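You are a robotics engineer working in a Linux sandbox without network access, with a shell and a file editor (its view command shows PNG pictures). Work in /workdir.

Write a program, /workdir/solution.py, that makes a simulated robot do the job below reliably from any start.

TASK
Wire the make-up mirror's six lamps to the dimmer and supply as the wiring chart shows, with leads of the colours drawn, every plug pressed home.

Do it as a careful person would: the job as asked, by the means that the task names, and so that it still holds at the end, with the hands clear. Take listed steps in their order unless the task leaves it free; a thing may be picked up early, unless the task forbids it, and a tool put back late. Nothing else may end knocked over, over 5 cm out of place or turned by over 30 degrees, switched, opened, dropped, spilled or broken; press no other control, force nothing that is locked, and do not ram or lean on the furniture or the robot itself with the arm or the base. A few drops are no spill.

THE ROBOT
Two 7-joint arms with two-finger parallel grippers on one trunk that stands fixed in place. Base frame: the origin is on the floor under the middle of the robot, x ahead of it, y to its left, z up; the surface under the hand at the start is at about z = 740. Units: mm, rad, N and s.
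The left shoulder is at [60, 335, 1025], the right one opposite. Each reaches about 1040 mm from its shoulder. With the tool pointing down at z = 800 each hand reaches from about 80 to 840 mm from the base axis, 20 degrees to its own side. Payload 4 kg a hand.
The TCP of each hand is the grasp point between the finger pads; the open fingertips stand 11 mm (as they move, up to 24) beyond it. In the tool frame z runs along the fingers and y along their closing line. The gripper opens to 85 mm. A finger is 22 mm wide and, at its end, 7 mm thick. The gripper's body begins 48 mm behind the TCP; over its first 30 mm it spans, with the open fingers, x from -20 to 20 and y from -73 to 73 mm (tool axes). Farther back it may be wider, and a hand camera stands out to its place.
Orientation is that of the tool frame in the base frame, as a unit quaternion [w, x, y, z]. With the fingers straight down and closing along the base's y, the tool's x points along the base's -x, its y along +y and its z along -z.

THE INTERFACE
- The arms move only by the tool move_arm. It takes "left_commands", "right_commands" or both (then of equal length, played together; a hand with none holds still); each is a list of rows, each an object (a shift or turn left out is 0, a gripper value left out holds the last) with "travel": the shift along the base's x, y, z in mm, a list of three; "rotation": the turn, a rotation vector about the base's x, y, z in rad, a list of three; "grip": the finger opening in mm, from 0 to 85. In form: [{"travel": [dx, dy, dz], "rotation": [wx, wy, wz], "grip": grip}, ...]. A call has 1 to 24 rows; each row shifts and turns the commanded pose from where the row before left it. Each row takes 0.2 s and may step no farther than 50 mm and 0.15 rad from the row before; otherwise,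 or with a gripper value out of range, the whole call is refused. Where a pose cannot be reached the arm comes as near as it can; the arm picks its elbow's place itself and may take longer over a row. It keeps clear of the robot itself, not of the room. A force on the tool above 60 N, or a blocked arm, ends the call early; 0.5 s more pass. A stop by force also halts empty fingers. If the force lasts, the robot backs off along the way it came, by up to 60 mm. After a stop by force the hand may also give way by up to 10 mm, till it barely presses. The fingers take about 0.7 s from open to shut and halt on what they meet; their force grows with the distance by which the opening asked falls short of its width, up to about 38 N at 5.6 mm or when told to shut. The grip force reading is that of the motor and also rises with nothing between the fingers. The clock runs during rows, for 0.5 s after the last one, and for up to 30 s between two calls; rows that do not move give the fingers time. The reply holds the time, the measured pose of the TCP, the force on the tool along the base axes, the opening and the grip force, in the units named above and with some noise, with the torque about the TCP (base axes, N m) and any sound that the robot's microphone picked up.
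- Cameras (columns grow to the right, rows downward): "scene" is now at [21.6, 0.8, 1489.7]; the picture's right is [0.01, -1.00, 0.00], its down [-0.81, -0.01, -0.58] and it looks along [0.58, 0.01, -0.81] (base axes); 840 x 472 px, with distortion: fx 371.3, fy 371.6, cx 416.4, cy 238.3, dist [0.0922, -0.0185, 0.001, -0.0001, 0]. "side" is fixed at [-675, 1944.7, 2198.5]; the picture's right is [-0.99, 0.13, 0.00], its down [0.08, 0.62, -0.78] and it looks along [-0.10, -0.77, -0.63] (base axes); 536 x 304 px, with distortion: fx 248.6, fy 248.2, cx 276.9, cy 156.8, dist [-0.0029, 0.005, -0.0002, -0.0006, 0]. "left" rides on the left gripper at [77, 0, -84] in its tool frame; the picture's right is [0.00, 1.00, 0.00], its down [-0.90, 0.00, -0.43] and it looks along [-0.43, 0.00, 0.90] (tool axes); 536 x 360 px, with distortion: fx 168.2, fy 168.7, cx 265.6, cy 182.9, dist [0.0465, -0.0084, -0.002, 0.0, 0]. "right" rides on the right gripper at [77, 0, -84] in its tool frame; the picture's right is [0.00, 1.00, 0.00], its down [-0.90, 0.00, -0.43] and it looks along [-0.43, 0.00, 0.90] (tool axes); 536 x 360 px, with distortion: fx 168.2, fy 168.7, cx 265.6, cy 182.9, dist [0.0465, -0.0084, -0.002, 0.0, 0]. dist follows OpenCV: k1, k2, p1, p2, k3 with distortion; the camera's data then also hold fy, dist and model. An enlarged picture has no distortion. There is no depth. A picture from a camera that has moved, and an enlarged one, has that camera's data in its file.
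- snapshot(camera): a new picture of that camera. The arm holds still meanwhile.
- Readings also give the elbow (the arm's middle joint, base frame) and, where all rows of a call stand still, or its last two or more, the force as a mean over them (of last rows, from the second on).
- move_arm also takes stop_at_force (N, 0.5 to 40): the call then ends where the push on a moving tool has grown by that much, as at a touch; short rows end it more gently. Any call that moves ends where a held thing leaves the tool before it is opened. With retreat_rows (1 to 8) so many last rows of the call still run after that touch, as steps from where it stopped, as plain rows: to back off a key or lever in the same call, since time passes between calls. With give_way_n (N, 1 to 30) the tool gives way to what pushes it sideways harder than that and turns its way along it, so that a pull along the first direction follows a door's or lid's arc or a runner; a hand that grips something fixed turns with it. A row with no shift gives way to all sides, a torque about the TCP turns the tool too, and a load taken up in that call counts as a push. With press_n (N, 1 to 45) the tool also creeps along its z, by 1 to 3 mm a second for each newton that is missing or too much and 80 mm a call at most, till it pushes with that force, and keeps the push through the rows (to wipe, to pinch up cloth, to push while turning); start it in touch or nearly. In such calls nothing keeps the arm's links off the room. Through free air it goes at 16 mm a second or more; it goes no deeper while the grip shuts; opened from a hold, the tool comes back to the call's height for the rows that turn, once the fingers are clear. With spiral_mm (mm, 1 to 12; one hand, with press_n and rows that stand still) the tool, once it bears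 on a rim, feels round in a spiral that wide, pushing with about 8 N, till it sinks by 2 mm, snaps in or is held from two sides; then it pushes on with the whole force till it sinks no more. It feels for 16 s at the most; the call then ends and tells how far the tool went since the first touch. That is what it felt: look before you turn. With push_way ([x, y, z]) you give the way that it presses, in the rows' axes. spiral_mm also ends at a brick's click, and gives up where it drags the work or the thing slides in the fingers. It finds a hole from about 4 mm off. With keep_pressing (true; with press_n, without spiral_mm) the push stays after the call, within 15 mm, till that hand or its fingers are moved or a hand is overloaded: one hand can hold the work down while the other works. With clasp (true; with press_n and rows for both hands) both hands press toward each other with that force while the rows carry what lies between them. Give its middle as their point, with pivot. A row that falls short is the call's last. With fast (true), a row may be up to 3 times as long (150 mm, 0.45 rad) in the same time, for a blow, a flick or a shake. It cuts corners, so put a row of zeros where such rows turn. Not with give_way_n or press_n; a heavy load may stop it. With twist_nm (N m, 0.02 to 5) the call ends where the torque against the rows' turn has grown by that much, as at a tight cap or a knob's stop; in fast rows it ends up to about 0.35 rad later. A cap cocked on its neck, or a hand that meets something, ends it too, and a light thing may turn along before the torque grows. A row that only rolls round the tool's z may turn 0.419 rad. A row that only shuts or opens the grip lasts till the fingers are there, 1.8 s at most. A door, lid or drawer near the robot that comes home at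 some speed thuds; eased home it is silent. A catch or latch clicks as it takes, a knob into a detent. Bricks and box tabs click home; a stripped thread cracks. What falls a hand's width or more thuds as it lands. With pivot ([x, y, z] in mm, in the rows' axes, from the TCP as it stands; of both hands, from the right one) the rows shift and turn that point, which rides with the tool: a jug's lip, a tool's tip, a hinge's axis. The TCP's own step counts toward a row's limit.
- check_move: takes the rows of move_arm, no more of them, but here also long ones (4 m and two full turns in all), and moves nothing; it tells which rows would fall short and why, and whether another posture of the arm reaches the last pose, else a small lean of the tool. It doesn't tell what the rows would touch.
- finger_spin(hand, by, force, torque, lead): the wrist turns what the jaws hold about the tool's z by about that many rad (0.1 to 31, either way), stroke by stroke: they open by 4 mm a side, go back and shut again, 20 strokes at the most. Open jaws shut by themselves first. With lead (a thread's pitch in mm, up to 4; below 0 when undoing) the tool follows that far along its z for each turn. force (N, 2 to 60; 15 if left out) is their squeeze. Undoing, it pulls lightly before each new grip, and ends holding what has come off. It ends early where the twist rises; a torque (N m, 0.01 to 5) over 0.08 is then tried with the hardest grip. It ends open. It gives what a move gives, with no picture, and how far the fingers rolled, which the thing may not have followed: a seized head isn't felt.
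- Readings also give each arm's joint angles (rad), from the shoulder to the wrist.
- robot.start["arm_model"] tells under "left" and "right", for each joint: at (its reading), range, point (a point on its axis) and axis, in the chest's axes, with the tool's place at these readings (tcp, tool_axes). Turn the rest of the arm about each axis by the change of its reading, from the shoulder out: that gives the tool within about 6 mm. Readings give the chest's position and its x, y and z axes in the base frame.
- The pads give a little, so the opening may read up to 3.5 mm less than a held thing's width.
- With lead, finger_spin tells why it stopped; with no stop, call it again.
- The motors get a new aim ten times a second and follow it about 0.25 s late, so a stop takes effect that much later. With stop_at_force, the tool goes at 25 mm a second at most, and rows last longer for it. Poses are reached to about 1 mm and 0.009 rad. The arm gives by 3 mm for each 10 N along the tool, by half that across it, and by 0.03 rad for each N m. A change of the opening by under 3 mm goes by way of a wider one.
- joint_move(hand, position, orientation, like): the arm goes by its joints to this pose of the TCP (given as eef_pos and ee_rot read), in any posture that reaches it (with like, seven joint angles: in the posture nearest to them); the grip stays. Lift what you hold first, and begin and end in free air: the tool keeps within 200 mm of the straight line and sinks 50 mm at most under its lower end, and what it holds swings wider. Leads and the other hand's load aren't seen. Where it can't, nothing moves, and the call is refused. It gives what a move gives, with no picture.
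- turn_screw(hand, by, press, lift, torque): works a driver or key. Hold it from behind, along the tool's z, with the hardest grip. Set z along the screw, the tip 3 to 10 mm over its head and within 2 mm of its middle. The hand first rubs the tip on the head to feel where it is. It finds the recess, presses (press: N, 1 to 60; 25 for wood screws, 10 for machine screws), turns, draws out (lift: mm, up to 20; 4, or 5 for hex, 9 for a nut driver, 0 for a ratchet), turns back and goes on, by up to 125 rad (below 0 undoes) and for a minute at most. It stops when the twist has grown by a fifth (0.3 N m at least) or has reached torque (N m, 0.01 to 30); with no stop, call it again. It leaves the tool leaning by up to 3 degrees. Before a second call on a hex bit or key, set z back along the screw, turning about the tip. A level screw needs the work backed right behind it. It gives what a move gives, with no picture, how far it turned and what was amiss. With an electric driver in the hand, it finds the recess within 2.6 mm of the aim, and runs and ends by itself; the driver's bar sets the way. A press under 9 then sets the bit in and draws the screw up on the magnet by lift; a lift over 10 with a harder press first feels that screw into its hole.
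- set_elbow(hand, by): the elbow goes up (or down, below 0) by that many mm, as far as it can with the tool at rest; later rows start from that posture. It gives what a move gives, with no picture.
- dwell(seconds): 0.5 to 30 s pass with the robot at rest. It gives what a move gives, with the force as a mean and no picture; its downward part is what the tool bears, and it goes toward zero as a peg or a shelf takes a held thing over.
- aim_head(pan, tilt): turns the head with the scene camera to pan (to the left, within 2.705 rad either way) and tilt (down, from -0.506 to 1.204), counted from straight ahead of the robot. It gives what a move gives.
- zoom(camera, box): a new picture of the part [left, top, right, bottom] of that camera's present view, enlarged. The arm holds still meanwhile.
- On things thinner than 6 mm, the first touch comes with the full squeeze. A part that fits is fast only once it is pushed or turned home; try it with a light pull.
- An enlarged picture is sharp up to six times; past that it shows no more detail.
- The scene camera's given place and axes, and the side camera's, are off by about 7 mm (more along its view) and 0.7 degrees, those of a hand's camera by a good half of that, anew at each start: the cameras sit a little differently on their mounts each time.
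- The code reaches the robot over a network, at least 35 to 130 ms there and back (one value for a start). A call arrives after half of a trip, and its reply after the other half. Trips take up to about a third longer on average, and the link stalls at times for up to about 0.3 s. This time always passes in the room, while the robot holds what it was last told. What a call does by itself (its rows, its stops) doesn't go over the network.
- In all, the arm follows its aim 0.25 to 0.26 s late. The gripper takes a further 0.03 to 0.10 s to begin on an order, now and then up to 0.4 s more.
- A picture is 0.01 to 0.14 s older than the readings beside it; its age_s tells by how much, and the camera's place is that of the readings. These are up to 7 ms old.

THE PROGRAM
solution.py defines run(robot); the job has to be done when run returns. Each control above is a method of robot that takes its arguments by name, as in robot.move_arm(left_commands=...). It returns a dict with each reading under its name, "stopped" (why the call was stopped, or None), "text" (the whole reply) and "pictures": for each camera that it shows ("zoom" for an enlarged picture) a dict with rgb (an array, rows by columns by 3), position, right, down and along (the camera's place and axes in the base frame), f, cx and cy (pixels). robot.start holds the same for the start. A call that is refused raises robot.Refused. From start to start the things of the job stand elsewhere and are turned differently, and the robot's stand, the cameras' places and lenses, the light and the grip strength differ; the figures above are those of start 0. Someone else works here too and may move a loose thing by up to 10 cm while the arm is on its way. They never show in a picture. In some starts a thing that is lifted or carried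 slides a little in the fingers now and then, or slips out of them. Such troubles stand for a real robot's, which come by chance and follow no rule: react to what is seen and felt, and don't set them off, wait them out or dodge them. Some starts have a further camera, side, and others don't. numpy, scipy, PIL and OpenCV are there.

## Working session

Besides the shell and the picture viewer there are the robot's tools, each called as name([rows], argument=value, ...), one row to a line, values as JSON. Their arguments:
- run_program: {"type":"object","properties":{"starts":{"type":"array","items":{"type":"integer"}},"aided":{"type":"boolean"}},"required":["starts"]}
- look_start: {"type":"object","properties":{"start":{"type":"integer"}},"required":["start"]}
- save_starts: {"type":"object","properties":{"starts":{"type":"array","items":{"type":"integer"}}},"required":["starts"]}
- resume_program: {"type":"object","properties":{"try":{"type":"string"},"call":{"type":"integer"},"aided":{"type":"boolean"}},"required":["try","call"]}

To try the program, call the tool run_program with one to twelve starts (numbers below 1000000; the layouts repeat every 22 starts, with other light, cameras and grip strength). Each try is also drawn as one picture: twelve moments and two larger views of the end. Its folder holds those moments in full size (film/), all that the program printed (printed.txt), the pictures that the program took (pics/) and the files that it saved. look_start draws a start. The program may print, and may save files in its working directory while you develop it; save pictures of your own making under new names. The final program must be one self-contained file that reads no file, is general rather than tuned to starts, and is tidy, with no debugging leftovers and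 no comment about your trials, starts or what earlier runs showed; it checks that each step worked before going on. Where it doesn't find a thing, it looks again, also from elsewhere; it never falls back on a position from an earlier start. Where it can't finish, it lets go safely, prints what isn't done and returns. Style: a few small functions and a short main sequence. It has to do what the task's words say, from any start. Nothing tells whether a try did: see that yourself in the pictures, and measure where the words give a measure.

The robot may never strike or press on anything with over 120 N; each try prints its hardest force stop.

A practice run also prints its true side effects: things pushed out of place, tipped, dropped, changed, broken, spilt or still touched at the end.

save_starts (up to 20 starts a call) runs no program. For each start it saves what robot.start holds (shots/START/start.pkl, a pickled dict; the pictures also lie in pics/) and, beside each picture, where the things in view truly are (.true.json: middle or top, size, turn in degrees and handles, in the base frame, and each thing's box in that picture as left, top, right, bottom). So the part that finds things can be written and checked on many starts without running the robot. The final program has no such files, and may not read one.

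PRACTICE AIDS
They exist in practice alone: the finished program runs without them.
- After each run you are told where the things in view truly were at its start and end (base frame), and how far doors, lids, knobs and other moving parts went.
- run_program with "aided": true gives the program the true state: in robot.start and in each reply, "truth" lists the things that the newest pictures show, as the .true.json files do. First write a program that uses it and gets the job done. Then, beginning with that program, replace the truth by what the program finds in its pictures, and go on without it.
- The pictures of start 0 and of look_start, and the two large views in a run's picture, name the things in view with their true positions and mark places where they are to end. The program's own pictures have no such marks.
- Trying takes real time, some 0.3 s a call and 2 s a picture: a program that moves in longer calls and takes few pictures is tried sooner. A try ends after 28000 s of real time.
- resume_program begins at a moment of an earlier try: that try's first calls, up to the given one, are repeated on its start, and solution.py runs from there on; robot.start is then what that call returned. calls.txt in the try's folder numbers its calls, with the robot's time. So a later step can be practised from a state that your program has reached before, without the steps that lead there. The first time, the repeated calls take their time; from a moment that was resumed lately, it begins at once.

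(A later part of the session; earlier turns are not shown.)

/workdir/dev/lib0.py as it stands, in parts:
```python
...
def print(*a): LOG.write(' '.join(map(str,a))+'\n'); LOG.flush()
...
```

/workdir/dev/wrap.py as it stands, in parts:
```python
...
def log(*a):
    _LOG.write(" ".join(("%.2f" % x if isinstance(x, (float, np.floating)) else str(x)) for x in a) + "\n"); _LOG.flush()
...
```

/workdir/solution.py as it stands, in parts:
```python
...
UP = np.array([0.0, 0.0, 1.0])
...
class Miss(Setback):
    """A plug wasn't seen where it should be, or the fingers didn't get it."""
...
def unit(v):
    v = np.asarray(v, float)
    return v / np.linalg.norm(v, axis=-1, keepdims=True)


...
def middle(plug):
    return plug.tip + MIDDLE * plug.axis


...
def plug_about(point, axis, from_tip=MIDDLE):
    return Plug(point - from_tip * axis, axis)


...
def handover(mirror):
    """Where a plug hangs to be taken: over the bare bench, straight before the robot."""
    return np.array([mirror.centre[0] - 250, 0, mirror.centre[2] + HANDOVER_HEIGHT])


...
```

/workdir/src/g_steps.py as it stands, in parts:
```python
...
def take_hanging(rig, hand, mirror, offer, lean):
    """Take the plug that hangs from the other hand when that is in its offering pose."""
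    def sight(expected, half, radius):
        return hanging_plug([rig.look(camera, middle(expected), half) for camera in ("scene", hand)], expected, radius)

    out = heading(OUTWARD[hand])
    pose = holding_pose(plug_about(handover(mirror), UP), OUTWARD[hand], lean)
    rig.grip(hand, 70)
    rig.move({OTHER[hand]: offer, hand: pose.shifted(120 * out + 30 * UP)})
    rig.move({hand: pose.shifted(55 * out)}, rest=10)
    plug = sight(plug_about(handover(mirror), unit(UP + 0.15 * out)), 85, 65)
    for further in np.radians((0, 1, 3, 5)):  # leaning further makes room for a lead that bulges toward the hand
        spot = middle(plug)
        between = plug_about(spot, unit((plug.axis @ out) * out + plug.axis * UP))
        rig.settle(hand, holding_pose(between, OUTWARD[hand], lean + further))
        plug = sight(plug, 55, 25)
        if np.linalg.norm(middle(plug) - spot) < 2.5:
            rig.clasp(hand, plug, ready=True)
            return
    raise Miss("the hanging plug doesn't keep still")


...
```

```bash
cd /workdir && cat src/z_main.py src/f_plan.py; cat mk.sh
```

```text
# ----------------------------------------------------------------- the job

def is_wired(rig, lead):
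    return all(rig.filled.get(name) for name in (lead.left, lead.right))


def ends_in(rig, lead):
    """The hands whose sockets hold a plug of this lead."""
    return [hand for hand in SIDE if getattr(lead, hand) in rig.filled]


def next_step(rig, mirror, lead):
    """Do what comes next for a lead, going by what the hands hold and what is plugged in."""
    balls = obstacles(mirror, [other for other in CHART if other != lead and ends_in(rig, other)])
    targets = {hand: plan_socket(hand, mirror, getattr(lead, hand), balls) for hand in SIDE}
    inside = sorted(ends_in(rig, lead), key=lambda hand: rig.filled[targets[hand].name])
    empty, unready = rig.empty_hands(), [hand for hand in rig.held if not rig.held[hand].ready]
    if len(inside) == 2:
        press_again(rig, inside[0], mirror, targets[inside[0]])
    elif inside:
        pull_out(rig, inside[0], mirror, lead.colour, targets[inside[0]])
    elif not rig.held:
        fetch_lead(rig, mirror, lead.colour, balls)
    elif empty:
        take_free_end(rig, empty[0], mirror, lead.colour, targets[empty[0]].lean, balls)
    elif unready:
        let_hang(rig, unready[-1], mirror, lead.colour)
    else:
        plug_in(rig, mirror, targets)


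def persist(step, *arguments):
    """Take a step, and again after a setback; gives None if it fails three times."""
    for _ in range(3):
        try:
            return step(*arguments)
        except Setback as setback:
            print(f"Setback: {setback}")
    return None


def back_off(rig, mirror, lead):
    """After a setback, get the hands, and the lead unless it is plugged in at one end, away from the mirror."""
    if ends_in(rig, lead):
        rig.release_all()
    draw_clear(rig, mirror)
    if any(rig.pose(hand).at[0] > handover(mirror)[0] + 60 for hand in rig.held):
        bring_forward(rig, mirror, lead.colour)


def wire(rig, mirror, lead):
    """Work on a lead till both its plugs are home. After too many setbacks, lay it down and let it go."""
    setbacks = 0
    log("LEAD", lead) if not is_wired(rig, lead) else 0  # DEV
    for _ in range(MOST_STEPS):
        if is_wired(rig, lead) or setbacks >= PATIENCE:
            break
        try:
            next_step(rig, mirror, lead)
        except Setback as setback:
            print(f"Setback from {lead.left} to {lead.right}: {setback}")
            log("SETBACK", setback)  # DEV
            setbacks += PATIENCE if isinstance(setback, Impasse) else 1
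            persist(back_off, rig, mirror, lead)
    if rig.held:
        persist(lay_down, rig, mirror, lead.colour)
        persist(rig.release_all)
        persist(draw_clear, rig, mirror)


def unwired(rig):
    return [lead for lead in CHART if not is_wired(rig, lead)]


def run(robot):
    rig = Rig(robot)
    mirror = persist(measure_mirror, rig)
    for _ in range(ROUNDS):
        if mirror is None or not unwired(rig):
            break
        for lead, _ in product(unwired(rig), range(ATTEMPTS)):
            wire(rig, mirror, lead)
        persist(inspect, rig, mirror)
    persist(rig.park)
    undone = [f"{lead.colour} lead from {lead.left} to {lead.right}" for lead in unwired(rig)]
    print("Not done: " + ", ".join(undone) if undone else "All seven leads are plugged in.")


# ---------------------------------------------------------------- planning

def obstacles(mirror, wired):
    """Balls that stand for bulbs, chart, wall and the leads plugged in: rows of x, y, z, radius and hardness."""
    chart = grid(np.array([225, 0, 105]), (290, 150), 15, np.array([[0, 1, 0], [0.33, 0, 0.94]])).reshape(-1, 3)
    parts = [(mirror.to_base(BULBS), 18, 1), (mirror.to_base(chart), 10, 1),
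             (mirror.to_base([(0, -ROOM_ON_RIGHT - 1e5, 0)]), 1e5, 1)]
    for lead in wired:
        one, two = ends = mirror.sockets((lead.left, lead.right)) + (SLEEVE - BARREL) * UP
        height = np.sqrt(LENGTH[lead.colour] ** 2 - 1.3 * np.sum((one - two) ** 2)) / 2
        arch = [one + (two - one) * (1 - np.cos(a)) / 2 + height * np.sin(a) * UP for a in np.linspace(0, np.pi, 25)]
        parts += [(ends, 10, 1), (arch, 20, 0.3)]
    return np.array([(*point, radius, hardness) for points, radius, hardness in parts for point in points])


def hand_balls(pose):
    """A hand as an obstacle to the other one."""
    points, radii = (*HAND.mean(1), *HAND[2]), (30, 50, 60, 30, 75, 50)
    return np.array([(*(pose.at + pose.axes @ point), radius, 10) for point, radius in zip(points, radii)])


def crowding(pose, balls):
    """How deep a hand in this pose gets into some obstacles."""
    local = (balls[:, None, :3] - pose.at) @ pose.axes
    gaps = np.linalg.norm(local - np.clip(local, HAND[:, 0], HAND[:, 1]), axis=2) - PADDING - balls[:, 3:4]
    return (np.maximum(6 - gaps, 0) * balls[:, 4:]).max(0).sum()


def awkwardness(hand, pose, balls):
    """How near a pose comes to an obstacle, to the ends of the arm's reach or to the end of the wrist's turn."""
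    reach = np.linalg.norm(pose.arm(hand))
    roll = abs(nearest_angle(pose.facing - bearing(pose.arm(hand)), 0))
    return crowding(pose, balls) + abs(reach - np.clip(reach, *REACH)) + 60 * max(roll - 2.6, 0)


def lifting_pose(hand, plug, flip, lean):
    """The fingertips on the bench on both sides of a lying plug, the hand leaning toward its shoulder."""
    pose = Pose(middle(plug), bearing(flip * plug.axis))
    pose = pose._replace(lean=-lean * heading(bearing(pose.arm(hand))))
    lowest = abs(pose.axes[2]) @ (FINGER_HALF, 17, 0)
    return pose.backed(FINGERTIP + max(lowest - 2, 1) - BODY_R)


def choose_grasp(rig, plugs, balls):
    """The easiest way to take one of some lying plugs, each given with a cost."""
    options = []
    for (plug, cost), hand, flip, lean in product(plugs, rig.empty_hands(), (1, -1), LIFTING_LEANS):
        pose = lifting_pose(hand, plug, flip, lean)
        cost += awkwardness(hand, pose, balls) + 40 * abs(lean) + np.linalg.norm(pose.arm(hand)) / 100 - flip
        options.append((cost, Grasp(hand, plug, flip, lean)))
    log("   choose", *min(options, key=lambda option: option[0]))  # DEV
    return min(options, key=lambda option: option[0])[1]


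def handover(mirror):
    """Where a plug hangs to be taken: over the bare bench, straight before the robot."""
    return np.array([mirror.centre[0] - 250, 0, mirror.centre[2] + HANDOVER_HEIGHT])


def trailing_end(mirror, holder):
    """Where the free plug comes to lie when a hand trails its lead over the bench."""
    return handover(mirror) + (20, mirror.centre[1] / 3 - 70 * SIDE[holder], BODY_R - SOCKET_HEIGHT - HANDOVER_HEIGHT)


def holding_pose(plug, facing, lean):
    """The pose in which a hand holds a plug tip down, leaning to its camera's side, or from it if below 0."""
    out = unit(np.cross(np.cross(plug.axis, heading(facing)), plug.axis))
    x, z = np.cos(lean) * out - np.sin(lean) * plug.axis, -np.sin(lean) * out - np.cos(lean) * plug.axis
    at = plug.tip + FREE_END * plug.axis - np.sign(lean) * FINGER_HALF * x - FINGERTIP * z
    return pose_of(at, np.c_[x, np.cross(z, x), z])


def upright_at(rig, hand, tip, facing):
    """The pose that stands the held plug upright with its tip at a point."""
    plug = rig.plug_in_hand(hand)
    pose = Pose(np.zeros(3), facing, np.arcsin(-plug.axis[0]) * heading(facing))
    return pose.shifted(tip - pose.to_base(plug).tip)


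def offering_pose(rig, hand, mirror, colour, angle=np.pi / 2):
    """The pose in which the free end of a hand's lead hangs at the handover, the hand turned toward the other one."""
    plug = rig.plug_in_hand(hand)
    facing = -SIDE[hand] * np.sign(plug.axis[0]) * angle
    aside = np.sign(plug.axis[0]) * (60 + 12 * plug.axis[2])
    drop = LENGTH[colour] - 7 + 40 * plug.axis[2] + middle(plug)[2]
    return Pose(handover(mirror) - aside * heading(facing) + drop * UP, facing)


def plan_socket(hand, mirror, name, balls):
    """Find the bearing and the lean with which a hand gets at a socket best."""
    def cost(target):
        pose = holding_pose(Plug(target.at - BARREL * UP, UP), target.facing, target.lean)
        return awkwardness(hand, pose, balls) + 4 * abs(target.facing - SIDE[hand] * np.pi / 2) + 4 * target.lean

    widest = 90 if SOCKETS[name][0] < 0 else 120  # near the robot, leaning toward it would straighten the wrist
    ways = product(SIDE[hand] * np.radians(range(60, widest + 1, 5)), np.radians((39, 44, 49)))
    return min((Target(name, mirror.sockets([name])[0], *way) for way in ways), key=cost)
#!/bin/sh
# mk.sh [experiment ...]: without an argument builds the clean program
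cd /workdir
if [ -n "$1" ]; then (cat src/[a-z]_*.py dev/wrap.py; for x in "$@"; do cat dev/$x.py; done) > solution.py
else cat src/[a-z]_*.py | grep -v '# DEV$' > solution.py; fi
python3 -m py_compile solution.py && wc -l solution.py
python3 -m pyflakes solution.py 2>/dev/null | grep -v redefinition
```

```bash
cd /workdir && cat src/a_head.py src/c_rig.py
```

```text
"""Wire the make-up mirror: seven leads, fourteen barrel plugs, upright sockets.

A lead is lifted by one plug. Each hand then takes a plug as it hangs tip down
from the other hand, and presses it into its socket, leaning to its own side.
Lengths are in mm. The mirror's frame has its origin amid the lamps' sockets,
x away from the robot and y to its left.
"""
from collections import namedtuple
from contextlib import suppress
from itertools import product

import cv2
import numpy as np
from scipy.ndimage import maximum_filter
from scipy.optimize import least_squares
from scipy.spatial.transform import Rotation

UP = np.array([0.0, 0.0, 1.0])
SIDE = {"left": 1, "right": -1}
OTHER = {"left": "right", "right": "left"}

SOCKETS = {
    "1 IN": (-100, 165), "1 OUT": (-100, 85), "2 IN": (-100, 40), "2 OUT": (-100, -40),
    "3 IN": (-100, -85), "3 OUT": (-100, -165), "4 IN": (100, -165), "4 OUT": (100, -85),
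    "5 IN": (100, -40), "5 OUT": (100, 40), "6 IN": (100, 85), "6 OUT": (100, 165),
    "dimmer OUT": (-100, 255), "dimmer IN": (0, 255), "supply OUT": (60, 255),
}
BULBS = np.array([(x, y, 21.0) for x in (-100, 100) for y in (-125, 0, 125)])
Lead = namedtuple("Lead", "colour left right")  # with the socket that each hand serves
CHART = [Lead("white", "5 IN", "4 OUT"), Lead("white", "6 IN", "5 OUT"), Lead("white", "1 OUT", "2 IN"),
         Lead("white", "2 OUT", "3 IN"), Lead("blue", "3 OUT", "4 IN"), Lead("red", "supply OUT", "dimmer IN"),
         Lead("white", "dimmer OUT", "1 IN")]  # in an order that leaves the hands and arms most room
LENGTH = {"white": 190, "red": 210, "blue": 290}
OVER_LEADS, HANDOVER_HEIGHT = 120, 85  # above the sockets
ROUNDS, ATTEMPTS = 3, 2  # over the chart, and at each lead in a round
PATIENCE, MOST_STEPS = 4, 20  # the setbacks or steps that end an attempt
SURVEY_SPOTS = [(-190, -270), (130, -270), (-190, 290), (130, 290)]
BENCH = np.array([620.0, 0.0, 740.0])  # about the middle of what the head sees of it
SOCKET_HEIGHT = 34.3
ROOM_ON_RIGHT = 545  # from the mirror's middle, short of the wall

# A plug, measured from its tip: barrel, body, then the lead's tapering sleeve.
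BARREL, BODY, SLEEVE = 9.7, 33.3, 42.3
BARREL_R, BODY_R, SLEEVE_R = 2.75, 5.5, (3.95, 2.7)
MIDDLE = (BARREL + BODY) / 2
DIP = 3.0  # how far its round tip goes into a socket before it has to be pushed

# The robot. Places on a hand are in its tool frame.
CAMERAS = ("scene", "left", "right")
CAMERA_AT, CAMERA_ALONG = np.array([77, 0, -84]), np.array([-0.24, 0, 0.97])
SHOULDER, WRIST, REACH = np.array([60, 335, 1025]), 310, (270, 715)
FINGERTIP, FINGER_HALF = 24.0, 11.0
HAND = np.array([[(-11, -20, -34), (11, 20, 24)], [(-19, -50, -78), (19, 50, -34)],  # boxes: fingers, their links,
                 [(0, 0, -310), (0, 0, -100)], [(60, -13, -101), (94, 13, -67)]])  # the wrist, the camera
PADDING = np.array([0, 0, 42, 10])  # round each box; the camera could hook a lead
FREE_END = 18.0  # how much of a plug stands out below the fingers that press it in
PARK = {"left": (400, 470, 1020), "right": (420, -335, 1020)}
ELBOW_UP = [0, 0.2, 0, 1.7, 0, 1.25, 0]
SIGHTING_POSES = np.radians([(-90, 90, 25), (-10, 180, 20), (10, 0, 0), (90, 110, 25), (90, 90, -5)])
LIFTING_LEANS = np.radians((-12, -6, 0, 4, 8, 12, 16, 22))
OUTWARD = {"left": 1.25, "right": -1.25}  # the bearings to which the hands lean at the handover
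STILL = {"travel": [0, 0, 0]}

Plug = namedtuple("Plug", "tip axis")  # the axis runs from the tip to the lead
Hold = namedtuple("Hold", "plug ready")  # a plug in the tool frame; ready if it can be plugged in like that
Grasp = namedtuple("Grasp", "hand plug flip lean")  # of a lying plug; flip is 1 with the camera on the lead's side
Target = namedtuple("Target", "name at facing lean")  # a socket, and how a hand gets at it


class Setback(Exception):
    """A step didn't work out."""


class Miss(Setback):
    """A plug wasn't seen where it should be, or the fingers didn't get it."""


class Impasse(Setback):
    """A setback that trying again at once will hardly mend."""




# ------------------------------------------------------------------ moving

class Pose(namedtuple("Pose", "at facing lean", defaults=[np.zeros(3)])):
    """A hand's TCP, the bearing of its camera, and the way and angle by which it leans from upright."""

    @property
    def axes(self):
        x = heading(self.facing)
        return turn(np.cross(UP, self.lean)) @ np.c_[x, np.cross(x, UP), -UP]

    def shifted(self, by):
        return self._replace(at=self.at + by)

    def backed(self, by):
        return self.shifted(-by * self.axes[:, 2])

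    def raised(self, hand, height):
        """The pose at another height, drawn toward the shoulder as far as the arm's reach asks."""
        pose = self.shifted((height - self.at[2]) * UP)
        arm = pose.arm(hand)
        excess = np.hypot(*arm[:2]) - np.sqrt(REACH[1] ** 2 - arm[2] ** 2)
        return pose.shifted(-max(excess, 0) * heading(bearing(arm)))

    def to_tool(self, plug):
        return Plug((plug.tip - self.at) @ self.axes, plug.axis @ self.axes)

    def to_base(self, plug):
        return Plug(self.at + self.axes @ plug.tip, self.axes @ plug.axis)

    def arm(self, hand):
        """The line from the shoulder to the wrist."""
        return self.at - WRIST * self.axes[:, 2] - SHOULDER * (1, SIDE[hand], 1)


def pose_of(at, axes):
    back = -axes[:, 2]
    lean = heading(bearing(back)) * np.arccos(min(back[2], 1))
    return Pose(at, bearing(turn(np.cross(lean, UP)) @ axes[:, 0]), lean)


class Rig:
    """The robot with its newest readings, what its hands hold and which sockets it has filled."""

    def __init__(self, robot):
        self.robot, self.state = robot, dict(robot.start)
        self.mounts = {camera: np.zeros(6) for camera in CAMERAS}
        self.held = {}
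        self.tried = []  # the lying plugs that a hand has gone for
        self.filled = {}  # for each socket with a plug in it, whether that is known to be home
        self.first_poses = {hand: self.pose(hand) for hand in SIDE}
        self.call("aim_head", pan=0, tilt=0.95)
        self.first_pictures = {**robot.start["pictures"], **robot.snapshot(camera="scene")["pictures"]}

    def call(self, control, **arguments):
        try:
            reply = getattr(self.robot, control)(**arguments)
        except self.robot.Refused as refusal:
            raise Setback(f"{control} was refused: {refusal}") from refusal
        self.state.update(reply)
        self.held = {hand: Hold(hold.plug, hold.ready and abs(self.opening(hand) - 2 * BODY_R) < 2.5)
                     for hand, hold in self.held.items() if self.opening(hand) > 1.5}
        return reply

    def opening(self, hand):
        return self.state[hand + "_grip_width"]

    def joints(self, hand):
        return self.state[hand + "_joint angles"]

    def empty_hands(self):
        return [hand for hand in SIDE if hand not in self.held]

    def pose(self, hand):
        """The hand's pose, its bearing counted on from the arm's as the last joint has turned."""
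        axes = Rotation.from_quat(np.roll(self.state[hand + "_ee_rot"], -1)).as_matrix()
        pose = pose_of(np.array(self.state[hand + "_eef_pos"]), axes)
        turned = bearing(pose.arm(hand)) - SIDE[hand] * self.joints(hand)[6]
        return pose._replace(facing=nearest_angle(pose.facing, turned))

    def play(self, rows, **options):
        """Play each hand's rows, in as many calls as that takes."""
        reply = {"stopped": None}
        for first in range(0, max(map(len, rows.values()), default=0), 24):
            commands = {f"{hand}_commands": rows[hand][first:first + 24] for hand in rows}
            reply = self.call("move_arm", **commands, **options)
            if reply["stopped"]:
                break
        return reply

    def rows_to(self, hand, goal, count):
        start = self.pose(hand)
        poses = [Pose(*(a + (b - a) * t for a, b in zip(start, goal))) for t in np.linspace(0, 1, count + 1)]
        return [{"travel": (b.at - a.at).tolist(),
                 "rotation": Rotation.from_matrix(b.axes @ a.axes.T).as_rotvec().tolist()}
                for a, b in zip(poses, poses[1:])]

    def tuck_elbow(self, hand):
        """Raise an elbow that has drifted outward."""
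        if SIDE[hand] * self.state[hand + "_elbow"][1] > SHOULDER[1] + 45 and abs(self.joints(hand)[2]) > 0.7:
            with suppress(Setback):
                self.call("set_elbow", hand=hand, by=200)

    def move(self, goals, step=40, rest=0, **options):
        """Move one hand or both in a straight line, turning the way round that the wrist allows."""
        goals = {hand: goal._replace(facing=nearest_angle(goal.facing, bearing(goal.arm(hand))))
                 for hand, goal in goals.items()}
        count = 1
        for hand, goal in goals.items():
            self.tuck_elbow(hand)
            shift, roll, tilt = (np.linalg.norm(b - a) for a, b in zip(self.pose(hand), goal))
            count = max(count, int(shift / step) + 1, int(np.hypot(roll, tilt) / 0.14) + 1)
        rows = {hand: self.rows_to(hand, goal, count) + [STILL] * rest for hand, goal in goals.items()}
        stopped = self.play(rows, **options)["stopped"]
        pushing = any(np.linalg.norm(self.state[hand + "_contact_force"]) > 15 for hand in goals)
        if (stopped or pushing) and not options:
            raise Setback(stopped or "a hand has met something")

    def settle(self, hand, goal):
        """Move to a pose and take up what error is left."""
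        for _ in range(3):
            self.move({hand: goal}, step=15, rest=2)
            if np.linalg.norm(self.pose(hand).at - goal.at) < 1.3:
                break

    def grip(self, hand, opening):
        self.play({hand: [{"grip": opening}]})

    def clasp(self, hand, plug, ready):
        """Shut the fingers on a plug, which they centre between them."""
        plug, opening = self.pose(hand).to_tool(plug), self.opening(hand)
        self.grip(hand, 0)
        if abs(self.opening(hand) - 2 * BODY_R) > 1.5:
            self.grip(hand, opening)
            raise Miss("the fingers didn't shut on the plug")
        self.held[hand] = Hold(plug_about(middle(plug) * (1, 0, 1), unit(plug.axis * (1, 0, 1))), ready)

    def plug_in_hand(self, hand):
        if hand not in self.held:
            raise Setback(f"the plug slipped out of the {hand} hand")
        return self.held[hand].plug

    def release(self, hand, opening):
        self.held.pop(hand, None)
        self.grip(hand, opening)

    def release_all(self):
        for hand in list(self.held):
            self.release(hand, 30)

    def park(self):
        """Bring the empty hands to the sides, out of the head's view, with the elbows up."""
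        goals = {hand: Pose(np.array(PARK[hand]), 0.0) for hand in self.empty_hands()}
        self.move(goals)
        for hand, goal in goals.items():
            if abs(self.joints(hand)[2]) > 0.3:
                try:
                    self.call("joint_move", hand=hand, position=goal.at.tolist(), orientation=[0, 1, 0, 0],
                              like=ELBOW_UP)
                except Setback:
                    self.call("set_elbow", hand=hand, by=200)

    def look(self, camera, point, half):
        """An enlarged view that reaches at least so far from a point on every side."""
        lens, seen = self.first_pictures[camera], point
        if camera in SIDE:
            now, first = self.pose(camera), self.first_poses[camera]
            seen = first.at + first.axes @ ((point - now.at) @ now.axes)
        local = np.array([lens[key] for key in ("right", "down", "along")]) @ (seen - lens["position"])
        slope = local[:2] / local[2]
        size = np.array(lens["rgb"].shape[1::-1])
        extent = size * np.clip(half * lens["f"] / local[2] / size[1], 0.04, 0.5)
        pixel = lens["f"] * slope * (1 + lens.get("dist", [0])[0] * (slope @ slope)) + (lens["cx"], lens["cy"])
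        pixel = np.clip(pixel, extent, size - extent)
        box = np.rint(np.r_[pixel - extent, pixel + extent]).astype(int).tolist()
        return View(self.call("zoom", camera=camera, box=box)["pictures"]["zoom"], self.mounts[camera])

    def overlook(self, spot, half, by_hand):
        """A view of a spot on the bench: from the head, or from the nearer hand held over it."""
        if not by_hand:
            return self.look("scene", spot, half)
        hand = max(self.empty_hands(), key=lambda hand: SIDE[hand] * spot[1])
        self.move({hand: Pose(spot - (30, 0, 0), 0.0).raised(hand, spot[2] + 260)}, rest=4)
        view = self.look(hand, spot, half)
        self.park()
        return view
```

```bash
cd /workdir && cat src/b_vision.py src/d_mirror.py
```

```text
# ---------------------------------------------------------------- geometry

def unit(v):
    v = np.asarray(v, float)
    return v / np.linalg.norm(v, axis=-1, keepdims=True)


def turn(rotvec):
    return Rotation.from_rotvec(rotvec).as_matrix()


def heading(angle):
    return np.array([np.cos(angle), np.sin(angle), 0.0])


def bearing(v):
    return np.arctan2(v[1], v[0])


def nearest_angle(angle, to):
    return to + (angle - to + np.pi) % (2 * np.pi) - np.pi


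def middle(plug):
    return plug.tip + MIDDLE * plug.axis


def ring_of(plug):
    """The top of a plug's body, which shows well from any side."""
    return plug.tip + BODY * plug.axis


def times_among(plug, others):
    return sum(np.linalg.norm(middle(plug) - middle(other)) < 9 for other in others)


def plug_about(point, axis, from_tip=MIDDLE):
    return Plug(point - from_tip * axis, axis)


# ------------------------------------------------------------------ seeing

class View:
    """An enlarged picture, with its camera corrected for how it sits on its mount."""

    def __init__(self, picture, mount):
        axes = np.array([picture[key] for key in ("right", "down", "along")])
        self.origin = picture["position"] + mount[:3] @ axes
        self.axes = turn(-mount[3:]) @ axes
        self.f, self.centre = picture["f"], np.array([picture["cx"], picture["cy"]])
        self.picture, self.rgb = picture, picture["rgb"]
        self.cache = {}

    def project(self, points):
        local = (points - self.origin) @ self.axes.T
        return self.f * local[..., :2] / local[..., 2:] + self.centre

    def scale(self, point):
        """Pixels to the mm at a point."""
        return self.f / ((point - self.origin) @ self.axes[2])

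    def shows(self, points, margin=0):
        pixel = self.project(points)
        return np.all((pixel > margin) & (pixel < np.array(self.rgb.shape[1::-1]) - margin), axis=-1)

    def tones(self, blur=0.8):
        """Smoothed log colours, in which a shadow only adds a constant."""
        if blur not in self.cache:
            self.cache[blur] = np.log(cv2.GaussianBlur(self.rgb.astype(np.float32), (0, 0), blur) + 20)
        return self.cache[blur]

    def sample(self, points, blur=0.8):
        """The tones at a two-dimensional array of points."""
        pixels = self.project(points).astype(np.float32)
        return cv2.remap(self.tones(blur), pixels, None, cv2.INTER_LINEAR, borderMode=cv2.BORDER_REPLICATE)

    def onto(self, points, anchor, normal=UP):
        """Where the lines of sight through some points meet a plane."""
        sights = points - self.origin
        return self.origin + sights * ((anchor - self.origin) @ normal / (sights @ normal))[..., None]


def grid(centre, half, step, ways=np.eye(3)[:2]):
    """Points in rows and columns round a centre, level unless two other ways are given."""
    rows, columns = (np.arange(-round(h / step), round(h / step) + 1) * step for h in np.broadcast_to(half, 2))
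    return centre + rows[:, None, None] * ways[0] + columns[None, :, None] * ways[1]


def blobs(image, size):
    return cv2.GaussianBlur(image, (0, 0), size) - cv2.GaussianBlur(image, (0, 0), 2.7 * size)


def peak(scores):
    return np.unravel_index(scores.argmax(), scores.shape)


def outline(plug, eye):
    """Points on the edges that a plug shows to the eye, and the outward way at each."""
    sight = unit(middle(plug) - eye)
    across = unit(np.cross(plug.axis, sight))
    toward = np.cross(plug.axis, across)
    end_on, side_on = plug.axis @ sight, -toward @ sight
    sides = [(s, BODY_R) for s in np.linspace(BARREL + 1.5, BODY - 1.5, round(3 + 8 * side_on))]
    sides += [(s, np.interp(s, (BODY, SLEEVE), SLEEVE_R)) for s in (37, 39, 41)]
    sides += [(s, BARREL_R) for s in (3, 4.2, 5.4) if (BARREL - s) * side_on > -BODY_R * end_on]
    # A rim: its distance from the tip, its radius, and angles round it that are negative toward the tip.
    rims = [(BARREL, BODY_R, (-0.55, -0.7, -0.85, -1.15, -1.43)), (BODY, BODY_R, (0.5, 0.65))]
    if plug.axis[2] > 0.5:  # lit from above, the steps of an upright plug are bright rings
        rims += [(BODY, BODY_R, -np.linspace(0.2, 1.4, 5)), (BODY + 0.5, SLEEVE_R[0], (-0.4, -0.85, -1.3)),
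                 (SLEEVE, SLEEVE_R[1], (-0.6, -1.2))]
    flip = np.copysign(1, end_on)
    half = [(s, r, 0, 1, 0) for s, r in sides]
    half += [(s, r * np.cos(a), r * np.sin(a) * flip, abs(end_on) * np.cos(a), np.sin(a))
             for s, r, angles in rims for a in angles]
    half += [(BARREL_R * (1 - side_on * np.cos(a)), BARREL_R * np.sin(a), -BARREL_R * end_on * np.cos(a),
              np.sin(a), -np.cos(a)) for a in (0.3, 0.9)]
    rows = np.vstack([half, np.array(half) * (1, -1, 1, -1, 1)])
    return plug.tip + rows[:, :3] @ (plug.axis, across, toward), unit(rows[:, 3:] @ (across, np.cross(sight, across)))


def match_plug(view, guesses, radius, step=0.5):
    """The guess that fits the picture best when shifted across the line of sight, so shifted, after its score."""
    centre = np.mean([middle(guess) for guess in guesses], axis=0)
    first = unit(np.cross(centre - view.origin, view.axes[0]))
    ways = np.array([first, unit(np.cross(centre - view.origin, first))])
    border = round(34 / step)
    screen = grid(centre, radius + border * step, step, ways)
    tones = view.sample(screen, blur=max(0.7, round(0.35 * view.scale(centre), 1)))
    slopes = np.gradient(tones, step, axis=0) + 1j * np.gradient(tones, step, axis=1)
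    steepness = np.linalg.norm(slopes, axis=2)
    edges = (slopes ** 2).sum(2) / (steepness + 0.03) ** 2 * view.shows(screen)
    size = len(screen) - 2 * border
    best = (-1.0, None)
    for guess in guesses:
        points, outward = outline(guess, view.origin)
        points = view.onto(points, centre, centre - view.origin)
        corners = np.rint((points - centre) @ ways.T / step).astype(int) + border
        weights = ((outward @ ways.T @ (1, -1j)) ** 2).astype(np.complex64)
        scores = sum((w * edges[i:i + size, j:j + size]).real for w, (i, j) in zip(weights, corners)) / len(points)
        if scores.max() > best[0]:
            i, j = peak(scores)
            best = (scores.max(), Plug(guess.tip + screen[i + border, j + border] - centre, guess.axis))
    return best


# ------------------------------------------------------ finding the mirror

class Mirror(namedtuple("Mirror", "centre yaw")):
    def to_base(self, points):
        return self.centre + np.asarray(points) @ turn(self.yaw * UP).T

    def clear_of(self, points):
        """Which points lie beside the mirror, the dimmer and the supply."""
        x, y, _ = np.moveaxis((points - self.centre) @ turn(self.yaw * UP), -1, 0)
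        return (abs(x) > 145) | (abs(y) > 205) & (abs(y - 255) > 30)

    def sockets(self, names=SOCKETS):
        return self.to_base([(*SOCKETS[name], 0) for name in names])


def find_bulbs(view, step=3.0):
    """The mirror's rough place, from the six bright balls of its lamps; None if they don't show."""
    plan = grid(BENCH + (SOCKET_HEIGHT + BULBS[0, 2]) * UP, (420, 600), step)
    spots = np.minimum(blobs(view.sample(plan).min(2), 9 / step), 0.45) * view.shows(plan)
    best = (0.25, None)
    for yaw in np.radians(np.arange(-40, 41)):
        offsets = np.rint(BULBS @ turn(yaw * UP).T / step).astype(int)
        scores = np.mean([np.roll(spots, -offset[:2], (0, 1)) for offset in offsets], axis=0)
        if scores.max() > best[0]:
            best = (scores.max(), Mirror(plan[peak(scores)] - BULBS[0, 2] * UP, yaw))
    return best[1]


def hole_scores(view, centre, radius, step=0.2):
    """Points round a centre, and how much each looks like an empty socket: a dark hole in a bright ring."""
    r = np.linalg.norm(grid(0, 6, step), axis=2).astype(np.float32)
    pattern = np.clip((r - 2.8) / 0.5, 0, 1) + 0.5 * np.exp(-((r - 3.6) / 0.4) ** 2)
    grey = view.sample(grid(centre, radius + 6, step), blur=0.4).mean(2)
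    scores = cv2.matchTemplate(grey, pattern, cv2.TM_CCOEFF_NORMED, mask=np.float32((r > 1.5) & (r < 5.6)))
    return grid(centre, radius, step), np.where(abs(scores) <= 1, scores, 0)


def sight_sockets(view, mirror, radius):
    """The numbers and the pixels of the sockets that show, all shifted alike from where they are expected."""
    sockets = mirror.sockets()
    numbers = np.flatnonzero(view.shows(sockets, 10) & (unit(view.origin - sockets)[:, 2] > 0.45))
    maps = [hole_scores(view, sockets[number], radius) for number in numbers]
    sightings = []
    if maps:
        shift = peak(sum(maximum_filter(scores, 25) ** 3 for _, scores in maps))
        for number, (points, scores) in zip(numbers, maps):
            scores = scores * (np.linalg.norm(points - points[shift], axis=2) < 7)
            if scores.max() > 0.75:
                sightings.append((number, view.project(points[peak(scores)])))
    return [np.array(column) for column in zip(*sightings)] if len(sightings) >= 3 else None


def adjust(rig, mirror, sightings):
    """Solve for the mirror's place and the cameras' mounts together; gives the mirror and the typical miss."""
    def misses(values):
        sockets, mounts = Mirror(values[:3], values[3]).sockets(), dict(zip(CAMERAS, values[4:].reshape(3, 6)))
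        parts = [mount * np.repeat((0.015, 6), 3) for mount in mounts.values()]
        for camera, picture, numbers, pixels in sightings:
            view = View(picture, mounts[camera])
            parts.append(((view.project(sockets[numbers]) - pixels).T / view.scale(sockets[numbers])).ravel())
        return np.concatenate(parts)

    start = np.r_[mirror.centre, mirror.yaw, np.ravel([rig.mounts[camera] for camera in CAMERAS])]
    fit = least_squares(misses, start, loss="soft_l1", f_scale=0.5, x_scale="jac")
    rig.mounts = dict(zip(CAMERAS, fit.x[4:].reshape(3, 6)))
    return Mirror(fit.x[:3], fit.x[3]), np.median(abs(fit.fun))


def measure_mirror(rig):
    """Find the mirror with the head, then sight its sockets from several sides with each hand."""
    rig.park()
    mirror = find_bulbs(rig.overlook(BENCH, 330, by_hand=False)) or find_bulbs(rig.overlook(BENCH, 330, by_hand=True))
    if mirror is None:
        raise Setback("the mirror doesn't show")
    sightings = []

    def sight(camera, spot, half, radius):
        view = rig.look(camera, mirror.to_base(spot), half)
        found = sight_sockets(view, mirror, radius)
        if found:
            sightings.append((camera, view.picture, *found))

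    for y in (-60, 150):
        sight("scene", (0, y, 0), 125, 36)
    mirror, _ = adjust(rig, mirror, sightings)
    for hand, side in SIDE.items():
        for number, (facing, toward, lean) in enumerate(SIGHTING_POSES):
            pose = Pose(0, side * facing, lean * heading(side * toward))
            spot = np.array([-40, 30 * side, 0])
            eye = mirror.to_base(spot) + 240 * unit(UP - pose.axes @ CAMERA_ALONG)
            pose = pose.shifted(eye - pose.axes @ CAMERA_AT)
            rig.move({hand: pose.raised(hand, pose.at[2])}, rest=4)
            sight(hand, spot, 170, 12 if number else 36)
            mirror, miss = adjust(rig, mirror, sightings)
        rig.park()
    if miss > 0.8 or any(sum(s[0] == hand for s in sightings) < 3 for hand in SIDE):
        raise Setback("the sockets don't show clearly")
    return mirror
```

```bash
cd /workdir && cat src/e_plugs.py; cat lg.sh ev2.sh
```

```text
# ------------------------------------------------------- finding the plugs

def colour_of(view, plug):
    """How cleanly a lying plug and the start of its lead stand out from the wood round them, and in what colour."""
    ways = np.array([plug.axis, unit(np.cross(plug.axis, middle(plug) - view.origin))])
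    on = [(s, 0) for s in (*range(13, 43, 3), *range(44, 50))]
    off = [*product(range(0, 46, 5), (-9.5, 9.5)), *product(range(-7, -1), [0])]
    tones = view.sample(plug.tip + np.array([on + off]) @ ways)[0]
    on, off = np.split(tones @ np.array([(1, -1, 0), (-1, 0, 1), (0.1, 0.1, 0.1)]).T, [len(on)])
    body, wood = np.median(on[:7], axis=0), np.median(off, axis=0)
    redder, bluer, brighter = contrast = body - wood
    likeness = [np.mean(abs((part - body) @ contrast) < 0.55 * contrast @ contrast) for part in (on, off)]
    colours = {"red": redder > 0.3, "blue": bluer > 0.6 and body[1] > 0.4, "white": bluer > 0.1 and brighter > -0.1}
    return likeness[0] - likeness[1], next((colour for colour in colours if colours[colour] and wood[1] < -0.15), None)


def lying_plug(view, centre, radius):
    """The plug that lies near a point, and its colour, which is None if there is no plug."""
    _, rough = match_plug(view, [plug_about(centre, heading(a)) for a in np.radians(range(0, 180, 6))], radius, 0.6)
    centre, fits = view.onto(middle(rough), centre), []
    for axis in (rough.axis, -rough.axis):
        guesses = [plug_about(centre, heading(bearing(axis) + by)) for by in np.linspace(-0.12, 0.12, 9)]
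        edges, plug = match_plug(view, guesses, 4, 0.4)
        plug = plug_about(view.onto(middle(plug), centre), plug.axis)
        likeness, colour = colour_of(view, plug)
        fits.append((edges + likeness, plug, colour if edges > 0.47 and edges + likeness > 1.22 else None))
        log("   lying", middle(plug), edges, likeness, colour)  # DEV
    return max(fits, key=lambda fit: fit[0])[1:]


def survey(view, mirror, centre, colour):
    """The plugs of a colour that lie on the bench round a point, each with how much else lies close beside it."""
    plan = grid(centre, (220, 340), 1.0)
    tones = view.sample(plan)
    odd = tones - cv2.medianBlur(np.uint8((tones - 2.9) * 90), 61) / 90 - 2.9
    odd = np.linalg.norm(odd - np.minimum(odd.mean(2, keepdims=True), 0), axis=2) * view.shows(plan, 15)
    spots = blobs(np.minimum(odd, 0.6), 4.5) * mirror.clear_of(plan)
    rows, columns = np.nonzero((spots == maximum_filter(spots, 13)) & (spots > 0.04))
    found = []
    for k in np.argsort(-spots[rows, columns])[:40]:
        plug, its_colour = lying_plug(view, plan[rows[k], columns[k]], 12)
        if its_colour == colour and not times_among(plug, [other for other, _ in found]):
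            along, aside = (abs((plan - middle(plug)) @ way) for way in (plug.axis, np.cross(UP, plug.axis)))
            found.append((plug, np.mean(odd[(along < 16) & (aside > 8) & (aside < 26)] > 0.2)))
    return found


def search_bench(rig, mirror, spots, colour, but=()):
    """Survey round some spots with the head, and with a hand's camera if that shows no plug of the colour."""
    for by_hand in (False, True):
        found = [pair for spot in spots for pair in survey(rig.overlook(spot, 190, by_hand), mirror, spot, colour)]
        found = [(plug, clutter) for plug, clutter in found if not times_among(plug, but)]
        if found:
            return found
    raise Impasse(f"no {colour} plug shows")


def triangulate(views, plug):
    """Refine a plug's place from two views; gives the plug and how well it fits each.

    Each view tells a line of sight to the ring, and a plane through that line in which the axis lies.
    """
    ring, axis = ring_of(plug), plug.axis
    for most, radius, step in ((0.7, 8, 0.5), (0.2, 3, 0.3), (0.06, 1.5, 0.2)):
        scores, normals, rows, wanted = [], [], [], []
        for view in views:
            across = unit(np.cross(axis, ring - view.origin))
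            guesses = [plug_about(ring, unit(axis + by * across), BODY) for by in np.linspace(-most, most, 21)]
            score, seen = match_plug(view, guesses, radius, step)
            sight = unit(ring_of(seen) - view.origin)
            scores.append(score)
            normals.append(np.cross(seen.axis, sight))
            rows.append(np.eye(3) - np.outer(sight, sight))
            wanted.append(rows[-1] @ view.origin)
        ring, axis = np.linalg.solve(sum(rows), sum(wanted)), unit(np.cross(*normals))
        axis *= np.sign(axis[2])
    return plug_about(ring, axis, BODY), scores


def hanging_plug(views, expected, radius):
    """The plug that hangs about as expected: sought in one of two views, then along that line of sight in the other."""
    def match_near(view, ring, radius):
        axes = unit(grid(expected.axis, 0.36, 0.12)).reshape(-1, 3)
        return match_plug(view, [plug_about(ring, axis, BODY) for axis in axes], radius)

    fits = []
    for first, second in (views, views[::-1]):
        ring = ring_of(match_near(first, ring_of(expected), radius)[1])
        spots = ring + np.outer(np.arange(-radius, radius, 10), unit(ring - first.origin))
        _, rough = max((match_near(second, spot, 6) for spot in spots), key=lambda match: match[0])
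        fits.append(triangulate(views, rough))
    plug, scores = max(fits, key=lambda fit: sum(fit[1]))
    log("   hanging", middle(plug) - middle(expected), plug.axis, *scores, "gap", 0); keep("hang", views, plug, middle(expected))  # DEV
    if min(scores) < 0.3 or sum(scores) < 0.85 or plug.axis @ expected.axis < 0.88:
        raise Miss("no plug shows hanging tip down")
    return plug


def looks_home(view, socket):
    """Whether a plug stands in a socket with its barrel all the way in."""
    seated = Plug(socket - BARREL * UP, UP)
    score, plug = match_plug(view, [seated], 4, 0.25)
    proud = view.onto(middle(plug), socket, (socket - view.origin) * (1, 1, 0))[2] - middle(seated)[2]
    log("   home", score, proud)  # DEV
    return score > 0.33 and proud < 2.8
#!/bin/sh
# lg.sh try first last
awk -v a=$2 -v b=$3 '/^  # /{n=$2} n>=a && n<=b' /workdir/runs/$1/log.txt | grep -v "lying\|zoom" | sed 's/move_arm //; s/, / /g; s/\([0-9][0-9]\)\.[0-9]\([] ]\)/\1\2/g; s/q\[[^]]*\] ey[-0-9]*//g; s/t [0-9.]* //; s/F\[-\?[01]\.. -\?[01]\.. -\?[01]\..\]//g; s/  */ /g' | cut -c1-${4:-170}
#!/bin/sh
/workdir/ev.sh $1 | grep -v '^ *$' | tr -s ' ' | awk '/^ dab/{s=""; for(i=4;i<=NF;i++) s=s" "$i; printf "%s:%s%s ", $2,$3,s; next} {print}'; python3 /workdir/dev/w2.py $1
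```

```bash
cd /workdir && python3 - <<'E'
import glob,re
import numpy as np
rows=[]
for f in sorted(glob.glob('runs/03[0-9]_*/log.txt')):
    lines=open(f).read().splitlines()
    for i,l in enumerate(lines):
        m=re.match(r'\s*hanging \[([^\]]*)\] \[([^\]]*)\] ([\d.]+) ([\d.]+)',l)
        if m:
            off=np.array([float(x) for x in m.group(1).replace(',',' ').split()])
            ax=np.array([float(x) for x in m.group(2).replace(',',' ').split()])
            s=(float(m.group(3)),float(m.group(4)))
            if np.linalg.norm(off)>28 and sum(s)>0.85:
                # outcome: next event
                out='?'
                for l2 in lines[i+1:i+60]:
                    if 'MISS' in l2: out='MISS';break
                    if 'SETBACK' in l2: out=l2.strip();break
                    if re.search(r'w(9|10|11)\.\d',l2) and 'move_arm' in l2: out='ok';break
                rows.append((f.split('/')[1],off,ax,s,out))
for r in rows: print(r[0],r[1].round(0),r[2],r[3],r[4][:40])
E
```

```text
035_start18 [-15.  37.  -3.] [-0.01  0.11  0.99] (0.75, 0.46) MISS
036_start10 [ 38. -12.  -2.] [-0.03  0.27  0.96] (0.78, 0.69) ok
036_start10 [-21.  21.   5.] [-0.22 -0.16  0.96] (0.56, 0.58) ok
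036_start10 [ 24. -20.  19.] [0.31 0.54 0.78] (0.76, 0.76) MISS
036_start10 [ 16. -25.  15.] [0.34 0.58 0.74] (0.74, 0.76) MISS
036_start10 [30. 11. 15.] [-0.46  0.21  0.86] (0.69, 0.71) MISS
036_start10 [ 23. -22.  13.] [0.31 0.53 0.79] (0.72, 0.76) MISS
036_start10 [ 10. -18. -20.] [-0.02  0.27  0.96] (0.8, 0.75) ok
039_start3 [-29.   8.   4.] [ 0.01 -0.32  0.95] (0.66, 0.58) ok
039_start3 [-35.  28.  13.] [-0.25 -0.07  0.97] (0.57, 0.53) MISS
039_start3 [-25.  18.  -8.] [ 0.04 -0.04  1.  ] (0.73, 0.6) ok
039_start3 [-52.  24.  57.] [-0.22  0.12  0.97] (0.67, 0.47) SETBACK a hand has met something
039_start3 [-2. 54. 49.] [-0.01  0.27  0.96] (0.76, 0.44) MISS
039_start3 [-49.  26.  48.] [-0.26  0.15  0.95] (0.67, 0.45) SETBACK a hand has met something
039_start3 [-50.  40.  15.] [0.05 0.31 0.95] (0.77, 0.55) ok
039_start3 [-18. -11. -21.] [-0.04 -0.27  0.96] (0.72, 0.64) ok
```

```bash
cd /workdir && cp -r src src_v4 && python3 - <<'E'
p='src/g_steps.py'
s=open(p).read()
old="""    plug = sight(plug_about(handover(mirror), unit(UP + 0.15 * out)), 85, 65)
"""
new=old+"""    if middle(plug)[2] > handover(mirror)[2] + 30:
        raise Miss("the plug hangs too close under the other hand")
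"""
assert s.count(old)==1
open(p,'w').write(s.replace(old,new))
E
./mk.sh; grep -n "log(\|keep(\|DEV" solution.py; awk 'length>120' solution.py | wc -l; grep -n -B3 -A3 "^# ----.* geometry" solution.py; python3 -m pycodestyle --max-line-length=120 solution.py 2>/dev/null | head
```

```text
1037 solution.py
150:            self.cache[blur] = np.log(cv2.GaussianBlur(self.rgb.astype(np.float32), (0, 0), blur) + 20)
0
79-    """A setback that trying again at once will hardly mend."""
80-
81-
82:# ---------------------------------------------------------------- geometry
83-
84-def unit(v):
85-    v = np.asarray(v, float)
```

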